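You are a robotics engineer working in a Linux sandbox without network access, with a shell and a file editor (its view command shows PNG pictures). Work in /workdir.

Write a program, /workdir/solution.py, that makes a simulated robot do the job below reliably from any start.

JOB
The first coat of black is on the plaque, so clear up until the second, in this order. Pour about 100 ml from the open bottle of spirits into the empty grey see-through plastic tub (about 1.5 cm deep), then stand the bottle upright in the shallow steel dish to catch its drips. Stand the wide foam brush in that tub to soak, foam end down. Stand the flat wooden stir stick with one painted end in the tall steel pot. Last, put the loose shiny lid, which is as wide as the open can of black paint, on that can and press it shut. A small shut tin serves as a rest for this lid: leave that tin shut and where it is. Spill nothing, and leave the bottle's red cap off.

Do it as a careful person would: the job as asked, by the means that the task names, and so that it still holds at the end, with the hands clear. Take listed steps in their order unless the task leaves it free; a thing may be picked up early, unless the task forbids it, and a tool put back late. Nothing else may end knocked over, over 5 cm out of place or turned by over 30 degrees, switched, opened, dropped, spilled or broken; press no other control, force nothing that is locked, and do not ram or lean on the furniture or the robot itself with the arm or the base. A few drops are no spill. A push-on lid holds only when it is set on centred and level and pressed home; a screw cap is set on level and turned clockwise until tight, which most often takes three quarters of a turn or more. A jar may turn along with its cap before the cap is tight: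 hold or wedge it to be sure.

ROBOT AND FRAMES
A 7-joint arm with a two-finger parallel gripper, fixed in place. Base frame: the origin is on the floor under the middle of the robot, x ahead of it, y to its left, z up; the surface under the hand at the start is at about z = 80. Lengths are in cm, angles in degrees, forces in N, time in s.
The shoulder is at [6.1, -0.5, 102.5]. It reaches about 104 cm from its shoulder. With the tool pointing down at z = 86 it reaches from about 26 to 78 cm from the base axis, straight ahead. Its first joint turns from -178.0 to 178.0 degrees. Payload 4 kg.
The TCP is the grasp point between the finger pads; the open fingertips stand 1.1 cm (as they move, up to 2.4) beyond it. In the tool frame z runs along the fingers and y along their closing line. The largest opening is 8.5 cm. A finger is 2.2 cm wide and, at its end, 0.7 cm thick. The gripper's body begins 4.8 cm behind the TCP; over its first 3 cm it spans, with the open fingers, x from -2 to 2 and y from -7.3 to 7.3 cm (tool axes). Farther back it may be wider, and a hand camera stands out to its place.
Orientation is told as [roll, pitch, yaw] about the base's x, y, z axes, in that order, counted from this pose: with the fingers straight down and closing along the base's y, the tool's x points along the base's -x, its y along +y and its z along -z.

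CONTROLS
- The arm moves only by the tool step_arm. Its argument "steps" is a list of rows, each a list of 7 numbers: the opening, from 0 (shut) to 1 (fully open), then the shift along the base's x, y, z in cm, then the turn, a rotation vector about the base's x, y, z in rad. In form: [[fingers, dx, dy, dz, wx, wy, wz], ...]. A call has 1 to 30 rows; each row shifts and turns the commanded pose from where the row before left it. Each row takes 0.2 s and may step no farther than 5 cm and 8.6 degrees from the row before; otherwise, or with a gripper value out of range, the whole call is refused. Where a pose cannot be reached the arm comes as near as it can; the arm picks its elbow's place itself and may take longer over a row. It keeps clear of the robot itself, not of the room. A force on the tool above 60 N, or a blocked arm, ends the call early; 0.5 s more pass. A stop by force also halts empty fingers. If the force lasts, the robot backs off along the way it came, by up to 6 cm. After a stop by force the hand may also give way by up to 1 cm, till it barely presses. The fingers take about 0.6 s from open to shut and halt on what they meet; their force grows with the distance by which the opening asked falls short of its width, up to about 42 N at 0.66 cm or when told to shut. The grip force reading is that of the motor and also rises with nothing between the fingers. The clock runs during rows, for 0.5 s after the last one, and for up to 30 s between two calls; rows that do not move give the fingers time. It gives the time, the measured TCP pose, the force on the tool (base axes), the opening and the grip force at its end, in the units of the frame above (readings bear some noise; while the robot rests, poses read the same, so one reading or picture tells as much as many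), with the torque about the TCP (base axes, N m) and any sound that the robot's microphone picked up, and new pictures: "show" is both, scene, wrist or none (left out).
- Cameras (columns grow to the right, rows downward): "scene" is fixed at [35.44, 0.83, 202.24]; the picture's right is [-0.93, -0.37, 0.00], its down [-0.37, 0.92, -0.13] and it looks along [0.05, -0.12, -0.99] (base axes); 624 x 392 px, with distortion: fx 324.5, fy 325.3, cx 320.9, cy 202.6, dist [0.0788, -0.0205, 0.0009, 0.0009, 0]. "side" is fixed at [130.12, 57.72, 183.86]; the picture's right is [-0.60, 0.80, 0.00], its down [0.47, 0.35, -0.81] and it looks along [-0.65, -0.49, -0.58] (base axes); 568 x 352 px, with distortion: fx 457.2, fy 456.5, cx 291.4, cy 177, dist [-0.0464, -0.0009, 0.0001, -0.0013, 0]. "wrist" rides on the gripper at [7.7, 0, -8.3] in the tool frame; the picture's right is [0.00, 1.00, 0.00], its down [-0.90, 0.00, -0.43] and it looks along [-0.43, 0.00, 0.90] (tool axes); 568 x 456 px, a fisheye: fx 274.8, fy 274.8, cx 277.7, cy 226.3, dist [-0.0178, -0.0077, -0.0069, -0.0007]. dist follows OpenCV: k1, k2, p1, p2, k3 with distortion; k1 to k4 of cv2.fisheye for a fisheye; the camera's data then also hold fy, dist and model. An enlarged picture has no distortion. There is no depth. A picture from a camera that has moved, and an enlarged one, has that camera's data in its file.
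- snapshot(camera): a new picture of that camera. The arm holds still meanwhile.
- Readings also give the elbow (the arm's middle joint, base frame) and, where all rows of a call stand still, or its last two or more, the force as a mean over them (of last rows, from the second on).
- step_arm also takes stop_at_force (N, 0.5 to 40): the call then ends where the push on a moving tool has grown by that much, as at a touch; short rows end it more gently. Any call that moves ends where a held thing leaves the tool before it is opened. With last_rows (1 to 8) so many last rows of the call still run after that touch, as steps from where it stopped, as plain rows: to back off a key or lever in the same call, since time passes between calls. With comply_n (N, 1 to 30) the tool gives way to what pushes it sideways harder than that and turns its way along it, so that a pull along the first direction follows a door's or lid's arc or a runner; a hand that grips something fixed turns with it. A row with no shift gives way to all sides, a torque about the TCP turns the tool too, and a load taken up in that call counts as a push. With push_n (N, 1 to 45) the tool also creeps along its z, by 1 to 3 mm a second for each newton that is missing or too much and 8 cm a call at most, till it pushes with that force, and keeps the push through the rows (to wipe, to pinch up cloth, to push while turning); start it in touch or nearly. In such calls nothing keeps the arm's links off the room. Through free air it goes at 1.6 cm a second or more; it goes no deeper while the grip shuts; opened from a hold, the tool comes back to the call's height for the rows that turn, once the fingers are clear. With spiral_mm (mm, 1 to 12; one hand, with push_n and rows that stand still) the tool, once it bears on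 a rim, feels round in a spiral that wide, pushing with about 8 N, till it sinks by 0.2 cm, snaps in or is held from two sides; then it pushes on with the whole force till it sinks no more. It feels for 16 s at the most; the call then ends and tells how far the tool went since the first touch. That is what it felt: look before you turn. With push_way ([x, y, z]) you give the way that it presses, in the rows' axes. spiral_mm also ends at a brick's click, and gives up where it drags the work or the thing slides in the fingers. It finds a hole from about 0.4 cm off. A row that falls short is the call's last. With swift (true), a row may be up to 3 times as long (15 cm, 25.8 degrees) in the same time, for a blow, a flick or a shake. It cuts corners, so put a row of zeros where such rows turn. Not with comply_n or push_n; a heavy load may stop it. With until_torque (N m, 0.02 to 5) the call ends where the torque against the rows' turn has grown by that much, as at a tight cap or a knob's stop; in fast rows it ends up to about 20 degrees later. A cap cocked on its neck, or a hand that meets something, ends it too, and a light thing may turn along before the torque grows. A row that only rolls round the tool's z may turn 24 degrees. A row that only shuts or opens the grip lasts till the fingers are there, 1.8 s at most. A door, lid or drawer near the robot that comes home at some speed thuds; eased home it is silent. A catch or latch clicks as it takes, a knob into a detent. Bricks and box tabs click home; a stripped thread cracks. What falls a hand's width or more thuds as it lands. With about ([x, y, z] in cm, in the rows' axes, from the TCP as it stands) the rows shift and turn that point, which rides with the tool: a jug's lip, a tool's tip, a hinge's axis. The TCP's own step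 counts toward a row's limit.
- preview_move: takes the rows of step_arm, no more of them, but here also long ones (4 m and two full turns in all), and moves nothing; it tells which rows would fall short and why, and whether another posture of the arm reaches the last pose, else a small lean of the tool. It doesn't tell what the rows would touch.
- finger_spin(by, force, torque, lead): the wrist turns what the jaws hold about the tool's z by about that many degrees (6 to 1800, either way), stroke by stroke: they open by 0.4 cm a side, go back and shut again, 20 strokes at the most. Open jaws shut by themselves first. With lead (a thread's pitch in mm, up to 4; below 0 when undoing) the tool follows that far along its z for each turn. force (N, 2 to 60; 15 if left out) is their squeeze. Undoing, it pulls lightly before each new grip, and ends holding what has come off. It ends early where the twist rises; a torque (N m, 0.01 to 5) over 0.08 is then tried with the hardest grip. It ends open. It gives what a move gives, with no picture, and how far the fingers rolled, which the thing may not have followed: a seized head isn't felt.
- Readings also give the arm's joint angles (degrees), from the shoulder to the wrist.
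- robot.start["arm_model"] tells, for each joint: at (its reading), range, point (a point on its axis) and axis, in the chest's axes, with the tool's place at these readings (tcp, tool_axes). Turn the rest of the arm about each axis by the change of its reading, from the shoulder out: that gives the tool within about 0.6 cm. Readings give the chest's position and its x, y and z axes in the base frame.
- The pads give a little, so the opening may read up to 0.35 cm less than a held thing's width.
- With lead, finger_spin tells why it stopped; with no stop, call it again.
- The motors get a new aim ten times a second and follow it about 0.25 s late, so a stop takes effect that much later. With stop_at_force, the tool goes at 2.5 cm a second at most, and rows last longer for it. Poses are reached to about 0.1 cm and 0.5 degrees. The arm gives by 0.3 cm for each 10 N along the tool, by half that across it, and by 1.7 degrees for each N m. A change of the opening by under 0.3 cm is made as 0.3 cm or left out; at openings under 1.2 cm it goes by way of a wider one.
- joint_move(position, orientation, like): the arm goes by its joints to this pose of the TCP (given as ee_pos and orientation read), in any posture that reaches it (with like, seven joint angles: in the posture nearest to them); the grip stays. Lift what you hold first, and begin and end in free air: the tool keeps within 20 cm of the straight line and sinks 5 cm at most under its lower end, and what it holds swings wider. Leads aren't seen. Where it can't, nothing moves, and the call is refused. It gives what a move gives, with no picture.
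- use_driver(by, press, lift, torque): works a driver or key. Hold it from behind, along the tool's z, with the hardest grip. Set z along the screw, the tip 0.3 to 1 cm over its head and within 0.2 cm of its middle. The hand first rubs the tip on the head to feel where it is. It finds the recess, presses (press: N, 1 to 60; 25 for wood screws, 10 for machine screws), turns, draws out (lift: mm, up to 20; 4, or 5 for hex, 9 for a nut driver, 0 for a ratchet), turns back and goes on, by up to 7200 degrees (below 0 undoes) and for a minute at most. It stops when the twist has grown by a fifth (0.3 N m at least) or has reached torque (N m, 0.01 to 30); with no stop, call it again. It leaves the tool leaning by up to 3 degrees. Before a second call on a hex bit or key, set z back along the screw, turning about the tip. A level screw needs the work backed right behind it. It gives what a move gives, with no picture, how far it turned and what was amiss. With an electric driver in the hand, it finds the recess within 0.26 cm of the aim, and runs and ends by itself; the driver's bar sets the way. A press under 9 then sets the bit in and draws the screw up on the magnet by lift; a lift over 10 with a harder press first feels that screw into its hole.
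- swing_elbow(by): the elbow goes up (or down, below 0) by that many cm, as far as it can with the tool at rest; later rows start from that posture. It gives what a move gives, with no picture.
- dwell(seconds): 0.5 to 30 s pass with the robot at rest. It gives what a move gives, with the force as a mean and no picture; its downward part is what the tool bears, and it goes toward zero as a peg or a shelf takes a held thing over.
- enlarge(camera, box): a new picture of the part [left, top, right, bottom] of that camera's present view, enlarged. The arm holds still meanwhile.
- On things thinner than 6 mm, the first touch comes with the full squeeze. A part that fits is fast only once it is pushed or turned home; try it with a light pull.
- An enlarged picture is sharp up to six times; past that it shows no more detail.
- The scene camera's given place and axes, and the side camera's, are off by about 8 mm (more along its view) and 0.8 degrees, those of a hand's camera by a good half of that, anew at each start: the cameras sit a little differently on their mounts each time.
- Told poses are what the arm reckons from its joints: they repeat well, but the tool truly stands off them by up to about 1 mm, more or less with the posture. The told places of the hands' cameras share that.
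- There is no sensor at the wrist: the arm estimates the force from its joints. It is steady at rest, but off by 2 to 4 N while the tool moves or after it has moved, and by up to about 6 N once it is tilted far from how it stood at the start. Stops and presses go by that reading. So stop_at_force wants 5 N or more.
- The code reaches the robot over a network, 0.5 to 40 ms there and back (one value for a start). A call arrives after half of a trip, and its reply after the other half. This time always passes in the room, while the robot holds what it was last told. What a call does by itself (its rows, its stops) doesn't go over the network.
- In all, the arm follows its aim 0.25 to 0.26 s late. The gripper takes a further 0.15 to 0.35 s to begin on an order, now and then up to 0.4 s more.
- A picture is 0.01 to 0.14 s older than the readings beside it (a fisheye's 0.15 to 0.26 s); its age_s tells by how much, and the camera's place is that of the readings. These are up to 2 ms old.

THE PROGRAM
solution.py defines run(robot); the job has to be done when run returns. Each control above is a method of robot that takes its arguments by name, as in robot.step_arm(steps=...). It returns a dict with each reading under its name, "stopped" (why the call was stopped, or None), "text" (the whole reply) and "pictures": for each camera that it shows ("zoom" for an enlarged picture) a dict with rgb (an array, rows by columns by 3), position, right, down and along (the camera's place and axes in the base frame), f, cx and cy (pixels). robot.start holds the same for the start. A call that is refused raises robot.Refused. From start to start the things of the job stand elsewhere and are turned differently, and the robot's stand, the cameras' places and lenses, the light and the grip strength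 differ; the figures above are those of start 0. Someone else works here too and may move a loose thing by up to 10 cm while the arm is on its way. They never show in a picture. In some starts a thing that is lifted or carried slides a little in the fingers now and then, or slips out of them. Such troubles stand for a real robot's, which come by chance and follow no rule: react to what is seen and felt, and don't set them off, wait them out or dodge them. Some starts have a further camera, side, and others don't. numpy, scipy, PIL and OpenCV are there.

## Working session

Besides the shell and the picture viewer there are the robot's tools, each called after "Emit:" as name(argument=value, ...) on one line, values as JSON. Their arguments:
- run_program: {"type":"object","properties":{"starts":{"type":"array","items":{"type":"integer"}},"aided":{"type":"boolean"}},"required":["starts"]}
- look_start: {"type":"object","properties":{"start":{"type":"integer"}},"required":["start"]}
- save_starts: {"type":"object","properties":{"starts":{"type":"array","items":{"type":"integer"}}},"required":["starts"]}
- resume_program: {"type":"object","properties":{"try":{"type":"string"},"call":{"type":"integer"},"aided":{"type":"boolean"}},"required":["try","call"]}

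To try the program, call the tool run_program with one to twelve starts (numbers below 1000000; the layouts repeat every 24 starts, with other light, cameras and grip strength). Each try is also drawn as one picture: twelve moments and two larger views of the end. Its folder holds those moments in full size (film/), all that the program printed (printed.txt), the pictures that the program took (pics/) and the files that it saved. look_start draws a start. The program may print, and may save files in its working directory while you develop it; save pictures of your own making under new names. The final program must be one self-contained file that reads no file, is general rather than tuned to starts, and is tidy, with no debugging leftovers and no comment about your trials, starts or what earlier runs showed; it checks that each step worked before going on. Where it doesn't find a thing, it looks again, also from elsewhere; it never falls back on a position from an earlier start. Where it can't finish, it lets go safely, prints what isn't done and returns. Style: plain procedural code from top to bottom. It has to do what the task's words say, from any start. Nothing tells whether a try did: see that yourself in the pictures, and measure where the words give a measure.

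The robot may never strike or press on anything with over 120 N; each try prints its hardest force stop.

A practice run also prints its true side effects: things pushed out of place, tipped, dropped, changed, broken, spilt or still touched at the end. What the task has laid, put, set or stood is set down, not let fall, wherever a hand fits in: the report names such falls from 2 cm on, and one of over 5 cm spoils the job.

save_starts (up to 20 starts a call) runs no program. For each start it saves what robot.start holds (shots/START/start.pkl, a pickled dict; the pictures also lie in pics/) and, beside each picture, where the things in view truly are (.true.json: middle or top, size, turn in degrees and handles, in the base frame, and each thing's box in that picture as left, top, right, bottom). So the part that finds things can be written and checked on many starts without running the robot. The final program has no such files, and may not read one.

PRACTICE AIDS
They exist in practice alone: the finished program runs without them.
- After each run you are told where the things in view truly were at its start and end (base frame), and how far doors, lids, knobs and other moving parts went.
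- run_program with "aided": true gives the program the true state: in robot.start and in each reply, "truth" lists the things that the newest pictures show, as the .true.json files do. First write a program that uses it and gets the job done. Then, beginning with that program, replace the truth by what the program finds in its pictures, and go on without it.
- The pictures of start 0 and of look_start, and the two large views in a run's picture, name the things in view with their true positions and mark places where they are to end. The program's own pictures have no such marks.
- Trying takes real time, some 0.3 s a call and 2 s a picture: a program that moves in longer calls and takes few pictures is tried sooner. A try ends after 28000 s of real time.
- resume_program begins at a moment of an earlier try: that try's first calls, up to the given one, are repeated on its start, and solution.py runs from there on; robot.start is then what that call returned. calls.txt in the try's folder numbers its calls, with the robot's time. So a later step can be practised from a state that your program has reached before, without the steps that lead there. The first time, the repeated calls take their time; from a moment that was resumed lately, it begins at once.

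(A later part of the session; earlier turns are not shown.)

```bash
cd /workdir && sh fin.sh && cp final.py solution.py && cat src/a_head.py src/b_arm.py
```

```text
unused []
2035 lines; long: []
"""Clear up the painting bench: pour spirits, put away bottle, brush and stick, shut the can.

Lengths are in cm and angles in degrees, in the robot's base frame. A pose is (position, axes).
"""
import warnings
from contextlib import suppress
from functools import partial
from itertools import product

import cv2
import numpy as np
from scipy import ndimage, optimize
from scipy.sparse import csgraph
from scipy.spatial.transform import Rotation

TABLE = 80.0
UP = np.array([0.0, 0.0, 1.0])
TOOL_DOWN = np.diag([-1.0, 1.0, -1.0])
WRIST_BACK = 31.0   # from the TCP to the wrist's middle

# Radius and height of the room that each round thing takes up.
BULK = {"bottle": (3.9, 24.3), "tub": (5.0, 9.5), "dish": (7.5, 4.1), "pot": (4.0, 10.5),
        "can": (5.6, 10.9), "lid": (5.3, 8.2), "tin": (3.6, 7.5), "cap": (1.8, 2.2)}
# The robot's own column and the pole of its stand: x, y, radius, top.
STAND = [(6.0, 0.0, 6.5, 109.0), (-4.6, 17.0, 4.0, 250.0)]

arm = {}      # the robot, its model, its latest readings and its commanded pose
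things = {}   # where each thing was last seen
in_way = {}   # further upright cylinders (x, y, radius, top) to keep clear of


class Trouble(Exception):
    """A step cannot go on as planned."""


class NoWay(Trouble):
    """The arm has no clear way to do something."""


# ---------------------------------------------------------------- geometry

def unit(vector):
    return np.asarray(vector, float) / np.linalg.norm(vector)


def units(vectors):
    return vectors / (np.linalg.norm(vectors, axis=1, keepdims=True) + 1e-9)


def level(heading):
    """The level unit vector with this heading."""
    return np.array([np.cos(np.radians(heading)), np.sin(np.radians(heading)), 0.0])


def heading_of(vector):
    return float(np.degrees(np.arctan2(vector[1], vector[0])))


def wrapped(angle):
    return (angle + 180.0) % 360.0 - 180.0


def point(place, height):
    """The point at this height over the table."""
    return np.array([place[0], place[1], TABLE + height])


def apart(a, b):
    """The level distance between two places."""
    return float(np.hypot(a[0] - b[0], a[1] - b[1]))


def turn(axis, angle):
    return cv2.Rodrigues(unit(axis) * np.radians(angle))[0]


def turn_between(axes, goal):
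    """The rotation vector (rad) that takes one set of axes to another."""
    return cv2.Rodrigues(goal @ axes.T)[0].ravel()


def aimed(heading, dip, roll=0.0):
    """Tool axes that point along a heading and dip below level; at roll 0 the camera is on top."""
    ahead, d = level(heading), np.radians(dip)
    z = ahead * np.cos(d) - UP * np.sin(d)
    x = ahead * np.sin(d) + UP * np.cos(d)
    return np.column_stack([x, np.cross(z, x), z]) @ turn(UP, roll)


def shifted(pose, shift):
    return pose[0] + shift, pose[1]


def backed(pose, distance):
    return shifted(pose, -distance * pose[1][:, 2])


def bearing(place):
    """The heading from the shoulder to a place."""
    return heading_of(np.asarray(place[:2]) - arm["shoulder"][:2])


def line(start, end, cm=4.0, degrees=10.0):
    """Poses along the straight way to the end, without the start."""
    shift, spin = end[0] - start[0], turn_between(start[1], end[1])
    count = int(max(np.linalg.norm(shift) / cm, np.degrees(np.linalg.norm(spin)) / degrees)) + 1
    return [(start[0] + shift * f, cv2.Rodrigues(spin * f)[0] @ start[1])
            for f in np.arange(1, count + 1) / count]


def arc(start, end):
    """Poses on which the wrist goes round the robot's column to the end, without the start."""
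    wrists = [backed(pose, WRIST_BACK)[0] - arm["shoulder"] for pose in (start, end)]
    swing = wrapped(heading_of(wrists[1]) - heading_of(wrists[0]))
    unswing = turn(UP, -swing)
    goal = unswing @ wrists[1]
    spin = turn_between(start[1], unswing @ end[1])
    count = int(max(np.linalg.norm(goal - wrists[0]) / 4, abs(swing) / 6,
                    np.degrees(np.linalg.norm(spin)) / 10)) + 1
    poses = []
    for f in np.arange(1, count + 1) / count:
        about = turn(UP, swing * f)
        axes = about @ cv2.Rodrigues(spin * f)[0] @ start[1]
        tcp = arm["shoulder"] + about @ (wrists[0] + (goal - wrists[0]) * f) + WRIST_BACK * axes[:, 2]
        tcp[2] = start[0][2] + (end[0][2] - start[0][2]) * f
        poses.append((tcp, axes))
    return poses


# ---------------------------------------------------------------- the arm's model and route planning

# Balls (x, y, z, radius) that cover the hand and its camera, in the tool frame.
HAND = np.array([(0, 4.4, -6.5, 1.9), (0, -4.4, -6.5, 1.9), (0, 0, -8.8, 4.0), (0, 0, -13, 4.2),
                 (7.8, 0, -9.5, 2.4), (4.8, 2.6, -15.5, 2.7), (4.8, -2.6, -15.5, 2.7),
                 (0, 0, -18, 4.6), (0, 0, -22.5, 4.6), (0, 0, -27, 4.6), (0, 0, -31, 5.6)], float)
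OPEN_FINGERS = np.array([(0, side * y, z, r) for side in (-1, 1)
                         for y, z, r in ((4.9, 0, 1.3), (5.6, -3.5, 1.7), (5.7, -7.5, 1.7))], float)
SHUT_FINGERS = np.array([(0, 0, 0.6, 1.8), (0, 1.8, -2.8, 1.8), (0, -1.8, -2.8, 1.8)], float)
MOST_BALLS = 13
RAISED = np.array([0, 0, 0, 65, 0, 0, 0.0])   # shoulder and elbow angles that hold the wrist high


def chain(joints, model=None):
    """For rows of joint angles: the TCPs, the tool axes, and a point and the axis of each joint."""
    model = model or arm["model"]
    axes, origin = np.tile(np.eye(3), (len(joints), 1, 1)), np.zeros((len(joints), 3))
    points, hinges = [], []
    for hinge, at, angle in zip(model["axis"], model["point"], np.radians(joints).T):
        points.append(axes @ at + origin)
        hinges.append(axes @ hinge)
        cross = np.cross(np.eye(3), hinge)
        local = (np.eye(3) + np.sin(angle)[:, None, None] * cross
                 + (1 - np.cos(angle))[:, None, None] * (cross @ cross))
        axes = axes @ local
        origin = points[-1] - axes @ at
    return axes @ model["tcp"] + origin, axes @ model["tool"], np.stack(points, 1), np.stack(hinges, 1)


def load_model(start):
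    """Restate the given arm model in the base frame, with all joints at zero."""
    given, chest = start["arm_model"], np.array(start["chest position"])
    model = {"axis": [unit(a) for a in given["axis"]], "point": np.array(given["point"]) + chest,
             "tcp": np.array(given["tcp"]) + chest,
             "tool": Rotation.from_matrix(np.array(given["tool_axes"]).T).as_matrix()}
    tcp, tool, points, hinges = (part[0] for part in chain(-np.array([given["at"]]), model))
    arm["model"] = {"axis": hinges, "point": points, "tcp": tcp, "tool": tool}
    arm["range"] = np.array(given["range"], float)
    arm["shoulder"] = np.array([points[0, 0], points[0, 1], points[1, 2]])


def settle(joints, tcps, tools, rounds):
    """Move the joints to the poses by the least turns, as the arm does; also gives the miss in cm."""
    for _ in range(rounds):
        tcp, tool, points, hinges = chain(joints)
        twist = 0.5 * np.cross(tool, tools, axis=1).sum(2)
        miss = np.concatenate([(tcps - tcp) / 30, twist], 1)
        rates = np.concatenate([np.cross(hinges, tcp[:, None] - points) / 30, hinges], 2)
        weights = np.linalg.solve(rates.transpose(0, 2, 1) @ rates + 1e-3 * np.eye(6), miss[..., None])
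        joints = joints + np.degrees(np.clip((rates @ weights)[..., 0], -0.5, 0.5))
    return joints, 30 * np.linalg.norm(miss, axis=1)


def postures(pose):
    """The two elbow-up postures for a pose, one for each bend of the wrist."""
    points = arm["model"]["point"]
    upper, fore = points[3, 2] - points[1, 2], points[5, 2] - points[3, 2]
    wrist = backed(pose, WRIST_BACK)[0] - arm["shoulder"]
    reach = np.clip(np.linalg.norm(wrist), upper - fore + 1, upper + fore - 1)
    elbow = np.arccos((reach ** 2 - upper ** 2 - fore ** 2) / (2 * upper * fore))
    lean = (np.arctan2(np.hypot(*wrist[:2]), wrist[2])
            - np.arctan2(fore * np.sin(elbow), upper + fore * np.cos(elbow)))
    first = [heading_of(wrist), np.degrees(lean), 0.0, np.degrees(elbow)]
    rest = (turn(UP, first[0]) @ turn([0, 1, 0], first[1] + first[3])).T @ pose[1] @ arm["model"]["tool"].T
    a, b, c = euler(rest, "ZYZ")
    return [np.array(first + [-a, b, -c]), np.array(first + [wrapped(180 - a), -b, wrapped(180 - c)])]


def euler(matrix, order):
    with warnings.catch_warnings():
        warnings.simplefilter("ignore")
        return Rotation.from_matrix(matrix).as_euler(order, degrees=True)


def obstacles():
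    """The names and the cylinders (x, y, radius, top) of all that stands about."""
    found = [("table", (0.0, 0.0, 500.0, TABLE))] + [("stand", part) for part in STAND]
    found += [(name, (*things[name][:2], radius, TABLE + height))
              for name, (radius, height) in BULK.items() if name in things]
    found += [(name, part) for name, parts in in_way.items() for part in parts]
    return [name for name, _ in found], np.array([part for _, part in found], float)


def leg(poses, balls, touching=()):
    """A part of a route: its poses, the balls of the fingers and their load, and what may be touched."""
    padding = np.tile([0.0, 0.0, 0.0, -99.0], (MOST_BALLS - len(balls), 1))
    return {"poses": poses, "balls": np.vstack([HAND, balls, padding]), "touching": touching}


def clearances(joints, balls, counted, cylinders):
    """For rows of joint angles: the room left to the obstacles that count, and the arm's height over the table."""
    tcp, tool, points, _ = chain(joints)
    links = [points[:, 3] + f * (points[:, 5] - points[:, 3]) for f in (0.0, 0.2, 0.4, 0.6, 0.8)]
    links.append(0.7 * points[:, 3] + 0.3 * points[:, 1])
    centres = np.concatenate([tcp[:, None] + balls[..., :3] @ tool.transpose(0, 2, 1), np.stack(links, 1)], 1)
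    radii = np.concatenate([balls[..., 3], np.tile([7.5, 6.5, 5.5, 5.5, 5.5, 6.5], (len(joints), 1))], 1)
    aside = np.hypot(centres[..., :1] - cylinders[:, 0], centres[..., 1:2] - cylinders[:, 1]) - cylinders[:, 2]
    above = centres[..., 2:] - cylinders[:, 3]
    room = (np.hypot(np.maximum(aside, 0), np.maximum(above, 0)) - radii[..., None]).min(1)
    height = centres[..., 2] - radii - TABLE
    height[:, len(HAND):len(HAND) + MOST_BALLS] = 99.0
    return np.where(counted, room, 99.0).min(1), height.min(1)


def rehearse(starts, routes):
    """Follow each route from its posture in the model. Gives the last postures and a cost for each."""
    names, cylinders = obstacles()
    steps = []
    for route in routes:
        steps.append([])
        for part in route:
            counted = [name not in part["touching"] for name in names]
            steps[-1] += [(*pose, part["balls"], counted) for pose in part["poses"]]
    joints = np.array(starts, float)
    room, height, slack = (np.full(len(routes), 99.0) for _ in range(3))
    jump, miss, turning = (np.zeros(len(routes)) for _ in range(3))
    for index in range(max(map(len, steps))):
        on = np.array([k for k, route in enumerate(steps) if index < len(route)])
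        tcps, tools, balls, counted = (np.array(part) for part in zip(*(steps[k][index] for k in on)))
        moved, missed = settle(joints[on], tcps, tools, 4)
        change = np.abs(moved - joints[on]).max(1)
        free = np.minimum(moved - arm["range"][:, 0], arm["range"][:, 1] - moved) * [1, 1, 1, 1.5, 0.7, 1, 0.7]
        near, low = clearances(moved, balls, counted, cylinders)
        joints[on] = moved
        room[on], height[on] = np.minimum(room[on], near), np.minimum(height[on], low)
        slack[on] = np.minimum(slack[on], np.minimum(free.min(1), moved[:, 3] - 12))
        jump[on], miss[on] = np.maximum(jump[on], change), np.maximum(miss[on], missed)
        turning[on] += change
    cost = (8 * np.exp(-room / 1.5) + 2 * np.exp(-height / 1.5) + 8 * np.exp(-slack.clip(0) / 6)
            + (jump / 25) ** 2 + turning / 400)
    cost[(room < 0.3) | (height < 0.3) | (slack < 2) | (miss > 0.3) | (jump > 50)] = np.inf
    return joints, cost


def plan(stages, what, held=None, anew=False, beam=12):
    """Choose the option of the first stage from which all stages go best.

    A stage takes the pose where it begins and what is held there. It gives options, each with its
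    "legs", perhaps a "cost" and what is "held" after it. With anew, the arm is free to take the
    first pose in any posture.
    """
    states = [{"cost": 0.0, "joints": arm["joints"], "pose": arm["aim"], "held": held, "first": None}]
    for number, stage in enumerate(stages):
        trials = [(state, dict(option, index=index, start=state["pose"]), state["joints"]) for state in states
                  for index, option in enumerate(stage(state["pose"], state["held"]))]
        if anew and number == 0:
            trials = [(state, option, joints) for state, option, _ in trials
                      for joints in postures(option["legs"][0]["poses"][0])]
        if not trials:
            raise NoWay(f"no way to {what}")
        ends, costs = rehearse([trial[2] for trial in trials], [trial[1]["legs"] for trial in trials])
        costs += [np.abs(joints - state["joints"]).sum() / 600 for state, _, joints in trials]
        states = [{"cost": state["cost"] + option.get("cost", 0.0) + cost, "joints": end,
                   "pose": option["legs"][-1]["poses"][-1], "held": option.get("held", state["held"]),
                   "first": state["first"] or dict(option, posture=joints)}
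                  for (state, option, joints), end, cost in zip(trials, ends, costs) if np.isfinite(cost)]
        states = sorted(states, key=lambda state: state["cost"])[:beam]
        if not states:
            raise NoWay(f"no clear way to {what}")
    return dict(states[0]["first"], total=states[0]["cost"])


# ---------------------------------------------------------------- moving

def noted(reply):
    """Keep the readings of a reply."""
    arm["reply"] = reply
    arm["joints"] = np.array(reply["joint angles"], float)
    arm["pose"] = (np.array(reply["ee_pos"], float),
                   Rotation.from_euler("xyz", reply["orientation"], degrees=True).as_matrix() @ TOOL_DOWN)
    return reply


def off_aim():
    """Whether the tool stands clearly off its commanded pose."""
    return (np.linalg.norm(arm["pose"][0] - arm["aim"][0]) > 0.8
            or np.linalg.norm(turn_between(arm["pose"][1], arm["aim"][1])) > np.radians(3))


def move(poses, cm=3.5, degrees=7.0, **options):
    """Go through the poses. Gives True if a touch that was asked for ended the move."""
    marks = [arm["aim"]]
    for pose in poses:
        marks += line(marks[-1], pose, cm, degrees)
    for first in range(0, len(marks) - 1, 30):
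        part = marks[first:first + 31]
        rows = [[arm["opening"], *(b[0] - a[0]).tolist(), *turn_between(a[1], b[1]).tolist()]
                for a, b in zip(part, part[1:])]
        reply = noted(arm["robot"].step_arm(steps=rows, **options))
        arm["aim"] = part[-1]
        if reply["stopped"] or off_aim():
            arm["aim"] = arm["pose"]
            if reply["stopped"] and "stop_at_force" in options:
                return True
            raise Trouble(f"a move ended early ({reply['stopped'] or 'out of reach'})")
    return False


def go_to(pose):
    """Go to a pose in free air, then take out what the arm stands off it."""
    move([pose], cm=1.5)
    arm["aim"] = arm["pose"]
    move([pose])


def ease_off(shift):
    """Leave a touch by a short shift, and count from where the arm then stands."""
    rows = [[arm["opening"], *(shift / 2).tolist(), 0.0, 0.0, 0.0]] * 2
    noted(arm["robot"].step_arm(steps=rows))
    arm["aim"] = arm["pose"]


def lower(pose, beyond, force=5.0):
    """Go down to a pose and a little beyond, till something is touched. Gives how far above it that was."""
    for _ in range(3):
        before = arm["aim"][0][2]
        touched = move([shifted(pose, -beyond * UP)], cm=0.5 if before > pose[0][2] + 2 else 0.2, stop_at_force=force)
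        if not touched or arm["aim"][0][2] < pose[0][2] + 0.6 or arm["aim"][0][2] > before - 0.4:
            break
    return arm["pose"][0][2] - pose[0][2]


def follow(legs, **options):
    return move([pose for part in legs for pose in part["poses"]], **options)


def set_fingers(gap, rows=4):
    """Ask for this gap (cm) and give the gap that the fingers reach."""
    arm["opening"] = float(np.clip(gap / 8.5, 0.0, 1.0))
    return noted(arm["robot"].step_arm(steps=[[arm["opening"]] + [0.0] * 6] * rows))["finger_gap"]


def posture_route(goal, balls):
    """The postures by which the arm best gets to the goal: directly, raised on the way, or by detours."""
    ends, (cylinders, balls) = np.array([arm["joints"], goal]), (obstacles()[1], leg([], balls)["balls"])

    def freedom(path):
        return clearances(path, np.tile(balls, (len(path), 1, 1)), True, cylinders)[0]

    tcp, tool, _, _ = chain(ends)
    marks = [ends]
    for rise in (5, 10, 15, 20):
        marks.append(settle(marks[-1], tcp + rise * UP, tool, 4)[0])
    marks = np.vstack(marks[::2]).clip(*(arm["range"] + [2, -2]).T)
    marks[:2] = ends
    raising = (RAISED - marks) * [0, 1, 0, 1, 0, 0, 0]
    marks = np.vstack([marks, marks + 0.4 * raising, (marks + raising)[:2]])
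    chance = np.random.default_rng(0)
    for _ in range(4):
        needed = np.concatenate([np.minimum(freedom(ends) - 0.2, 1.0), np.ones(len(marks) - 2)])
        costs = np.zeros((len(marks), len(marks)))
        for i, j in zip(*np.triu_indices(len(marks), 1)):
            path = np.linspace(marks[i], marks[j], int(np.abs(marks[j] - marks[i]).max() / 3) + 2)
            free = freedom(path)
            if free.min() >= min(needed[i], needed[j]):
                costs[i, j] = 8 + len(path) + 60 * np.exp(-free / 2).sum()
        before = csgraph.dijkstra(costs, directed=False, indices=1, return_predecessors=True)[1]
        if before[0] >= 0:
            route = [before[0]]
            while route[-1] != 1:
                route.append(before[route[-1]])
            return marks[route]
        detours = chance.normal(chance.choice(marks, 200), [25, 12, 5, 15, 30, 25, 40])
        detours = detours.clip(*(arm["range"] + [8, -8]).T)
        marks = np.vstack([marks, detours[(freedom(detours) > 4) & (detours[:, 3] > 20)][:16]])
    raise NoWay("no clear way for a change of posture")


def joint_step(joints):
    """Go by the joints to a posture nearby. Gives False if the arm refuses it."""
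    tcp, tool = (part[0] for part in chain(joints[None])[:2])
    try:
        reply = noted(arm["robot"].joint_move(position=tcp.tolist(), like=joints.tolist(),
                                              orientation=euler(tool @ TOOL_DOWN, "xyz").tolist()))
    except arm["robot"].Refused:
        return False
    arm["aim"] = tcp, tool
    if reply["stopped"] or off_aim():
        arm["aim"] = arm["pose"]
        raise Trouble(f"a change of posture ended early ({reply['stopped']})")
    return True


def travel(goal, balls=OPEN_FINGERS):
    """Go to a posture in steps short enough to keep to the planned route."""
    start = arm["joints"]
    for mark in posture_route(goal, balls):
        done, stride = 0.0, 1 / (int((np.abs(mark - start) * [1, 1, 1, 1, 1, 1, 0.4]).max() / 55) + 1)
        while done < 0.999:
            shares = [min(1.0, done + factor * stride) for factor in (1, 1.4, 0.6, 1.9, 0.3, 2.5)]
            done = next((share for share in shares if joint_step(start + share * (mark - start))), None)
            if done is None:
                raise NoWay("the arm refuses a change of posture")
        start = mark


def begin(option, balls=OPEN_FINGERS):
    """Take the first pose of a planned option, in the planned posture."""
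    tcp, tool = option["legs"][0]["poses"][0]
    travel(settle(option["posture"][None], tcp[None], tool[None], 6)[0][0], balls)


def renewed(option, stage, held=None):
    """The same option of a stage, for where the things are now known to be."""
    return {**option, **stage(option["start"], held)[option["index"]]}


def pause(seconds):
    """Rest, and give the mean force on the tool."""
    return np.array(noted(arm["robot"].dwell(seconds=seconds))["mean force"])


def ways_up(start, _, touching=(), balls=OPEN_FINGERS):
    """Options to bring the empty hand up and away from where it has worked."""
    return [{"cost": back / 20 + (14 - rise) / 8,
             "legs": [leg(line(start, shifted(backed(start, back), rise * UP)), balls, touching)]}
            for back in (0, 4) for rise in (6, 10, 14)]


def carried(start, end, rise):
    """Poses that carry a thing round to the end, this much above the higher of the two."""
    height = max(start[0][2], end[0][2]) + rise - TABLE
    raised, over = (point(start[0], height), start[1]), (point(end[0], height), end[1])
    return line(start, raised) + arc(raised, over) + line(over, end)
```

Emit:
run_program(starts=[177,178,179,180])

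```text
start 177: the program ran to its end; ended at 668 s after 449 calls; force stops 0; side effects: none; picture: runs/038_start177/film.png
truly, at the start (base frame, cm): spirits bottle middle [60.8, -28.0, 92.1], turned -126.0 degrees; rinsing tub middle [48.1, -38.2, 84.7], turned -46.0 degrees; dish top [40.4, -2.3, 80.4], turned 102.0 degrees; wide foam brush middle [33.1, -50.4, 80.8], turned 33.0 degrees; stir stick middle [48.8, -18.8, 80.2], turned 52.0 degrees; brush pot middle [-0.3, -35.7, 85.2], turned -108.0 degrees; black enamel can middle [53.8, -52.7, 85.4], turned 109.0 degrees; black enamel can lid middle [23.3, -30.4, 87.9], turned -135.0 degrees; small enamel tin middle [23.3, -30.4, 83.5], turned -135.0 degrees
truly, at the end (base frame, cm): spirits bottle middle [40.5, -2.2, 92.5], turned -109.0 degrees; rinsing tub middle [46.9, -39.5, 84.7], turned -47.0 degrees; dish top [40.4, -2.3, 80.4], turned 102.0 degrees; wide foam brush middle [46.6, -39.0, 92.2], turned -72.0 degrees; stir stick middle [-5.2, -35.6, 93.1], turned -2.0 degrees; brush pot middle [-0.3, -35.7, 85.2], turned -108.0 degrees; black enamel can middle [53.9, -52.7, 85.4], turned 109.0 degrees; black enamel can lid middle [53.9, -52.7, 90.8], turned -120.0 degrees; wide foam brush head middle [47.0, -40.4, 84.0]; paint can key middle [77.7, -63.7, 80.3], turned -135.0 degrees; lid middle [23.3, -30.4, 87.3], turned -135.0 degrees; small enamel tin middle [23.3, -30.4, 83.5], turned -135.0 degrees
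truly, parts that move: desk fan vanes turns from 0 (shut) to 180 (open) degrees: 0 at the start, 0 to 0 on the way, 0 at the end; desk fan speed dial turns from 0 (shut) to 120 (open) degrees: 0 at the start, 0 to 0 on the way, 0 at the end; turntable tray turns from 0 (shut) to 360 (open) degrees: -0 at the start, -0 to -0 on the way, -0 at the end
Trying to stand the brush in the tub: a move ended early (stopped in row 5: the held thing left the tool; the commanded pose is now the measured one).
Trying to stand the stick in the pot: a move ended early (stopped in row 5: the held thing left the tool; the commanded pose is now the measured one).
Trying to shut the can: the lid has slipped from the fingers.
All done.

start 178: the program ran to its end; ended at 418 s after 308 calls; force stops 0; side effects: none; picture: runs/038_start178/film.png
truly, at the start (base frame, cm): spirits bottle middle [59.4, 39.5, 92.1], turned -84.0 degrees; rinsing tub middle [66.9, 20.0, 84.7], turned -85.0 degrees; dish top [25.8, 48.5, 80.4], turned -4.0 degrees; wide foam brush middle [59.4, -8.3, 80.8], turned -20.0 degrees; stir stick middle [49.3, 17.9, 80.2], turned 103.0 degrees; brush pot middle [34.8, -39.3, 85.2], turned -34.0 degrees; black enamel can middle [76.2, 0.8, 85.4], turned 80.0 degrees; black enamel can lid middle [38.0, -5.0, 87.9], turned -90.0 degrees; small enamel tin middle [38.0, -5.0, 83.5], turned -90.0 degrees; steel parts dish middle [25.8, 48.5, 82.0], turned -4.0 degrees; lid middle [50.0, 50.0, 81.1], turned -90.0 degrees
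truly, at the end (base frame, cm): spirits bottle middle [25.9, 48.5, 92.5], turned 23.0 degrees; rinsing tub middle [66.9, 19.9, 84.8], turned -85.0 degrees; wide foam brush middle [67.7, 22.9, 91.7], turned -107.0 degrees; stir stick middle [38.7, -36.5, 93.2], turned -145.0 degrees; brush pot middle [34.8, -39.3, 85.2], turned -34.0 degrees; black enamel can middle [76.2, 0.8, 85.4], turned 80.0 degrees; black enamel can lid middle [76.2, 0.8, 90.8], turned -104.0 degrees; wide foam brush head middle [67.1, 21.0, 83.6]; paint can key middle [100.0, 9.8, 80.3], turned -90.0 degrees; lid middle [38.0, -5.0, 87.3], turned -90.0 degrees
truly, parts that move: turntable tray turns from 0 (shut) to 360 (open) degrees: -0 at the start, -0 to -0 on the way, -0 at the end
Trying to stand the stick in the pot: the fingers missed the stick.
All done.

start 179: the program ran to its end; ended at 420 s after 302 calls; force stops 0; side effects: none; picture: runs/038_start179/film.png
truly, at the start (base frame, cm): spirits bottle middle [63.9, -15.2, 92.1], turned 78.0 degrees; rinsing tub middle [50.0, -34.2, 84.7], turned -94.0 degrees; dish top [42.5, 5.6, 80.4], turned -31.0 degrees; wide foam brush middle [28.1, -44.4, 80.8], turned -169.0 degrees; stir stick middle [45.3, -19.8, 80.2], turned -135.0 degrees; brush pot middle [4.0, -31.0, 85.2], turned 35.0 degrees; black enamel can middle [57.9, -60.3, 85.4], turned 123.0 degrees; black enamel can lid middle [23.3, -30.4, 87.9], turned -135.0 degrees; small enamel tin middle [23.3, -30.4, 83.5], turned -135.0 degrees
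truly, at the end (base frame, cm): spirits bottle middle [42.7, 5.6, 92.5], turned 87.0 degrees; rinsing tub middle [50.0, -34.2, 84.7], turned -94.0 degrees; dish top [42.5, 5.6, 80.4], turned -31.0 degrees; wide foam brush middle [53.9, -31.6, 90.6], turned -148.0 degrees; stir stick middle [0.0, -33.8, 93.1], turned 35.0 degrees; brush pot middle [4.0, -31.0, 85.2], turned 35.0 degrees; black enamel can middle [58.0, -60.4, 85.4], turned 123.0 degrees; black enamel can lid middle [58.0, -60.4, 90.8], turned -41.0 degrees; paint can key middle [77.7, -63.8, 80.3], turned -135.0 degrees; wide foam brush head middle [50.1, -34.0, 83.5]
truly, parts that move: desk fan speed dial turns from 0 (shut) to 120 (open) degrees: 0 at the start, 0 to 0 on the way, 0 at the end; left table drawer slides from 0 (shut) to 320 (open) mm: 0 at the start, 0 to 0 on the way, 0 at the end; middle table drawer slides from 0 (shut) to 320 (open) mm: 0 at the start, 0 to 0 on the way, 0 at the end; turntable tray turns from 0 (shut) to 360 (open) degrees: -0 at the start, -0 to -0 on the way, -0 at the end
All done.

start 180: the program ran to its end; ended at 400 s after 296 calls; force stops 0; side effects: none; picture: runs/038_start180/film.png
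truly, at the start (base frame, cm): spirits bottle middle [61.4, -11.0, 92.1], turned -81.0 degrees; rinsing tub middle [61.7, -39.1, 84.7], turned 134.0 degrees; dish top [32.9, -15.3, 80.4], turned -63.0 degrees; wide foam brush middle [25.9, -51.0, 80.8], turned -174.0 degrees; stir stick middle [46.0, -29.8, 80.2], turned 64.0 degrees; brush pot middle [2.3, -61.1, 85.2], turned -85.0 degrees; black enamel can middle [60.1, -62.9, 85.4], turned -88.0 degrees; steel parts dish middle [32.9, -15.3, 82.0], turned -63.0 degrees; lid middle [70.7, -7.1, 81.1], turned -135.0 degrees
truly, at the end (base frame, cm): spirits bottle middle [33.0, -15.3, 92.5], turned -130.0 degrees; rinsing tub middle [61.7, -39.1, 84.7], turned 134.0 degrees; dish top [32.9, -15.3, 80.4], turned -63.0 degrees; wide foam brush middle [64.5, -37.5, 92.0], turned -151.0 degrees; stir stick middle [6.9, -62.4, 93.2], turned 164.0 degrees; brush pot middle [2.3, -61.1, 85.2], turned -85.0 degrees; black enamel can middle [60.2, -63.0, 85.4], turned -88.0 degrees; black enamel can lid middle [60.2, -63.0, 90.8], turned -144.0 degrees; wide foam brush head middle [62.6, -38.6, 83.9]; paint can key middle [77.7, -70.8, 80.3], turned -135.0 degrees
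truly, parts that move: turntable tray turns from 0 (shut) to 360 (open) degrees: -0 at the start, -0 to -0 on the way, -0 at the end
All done.
```

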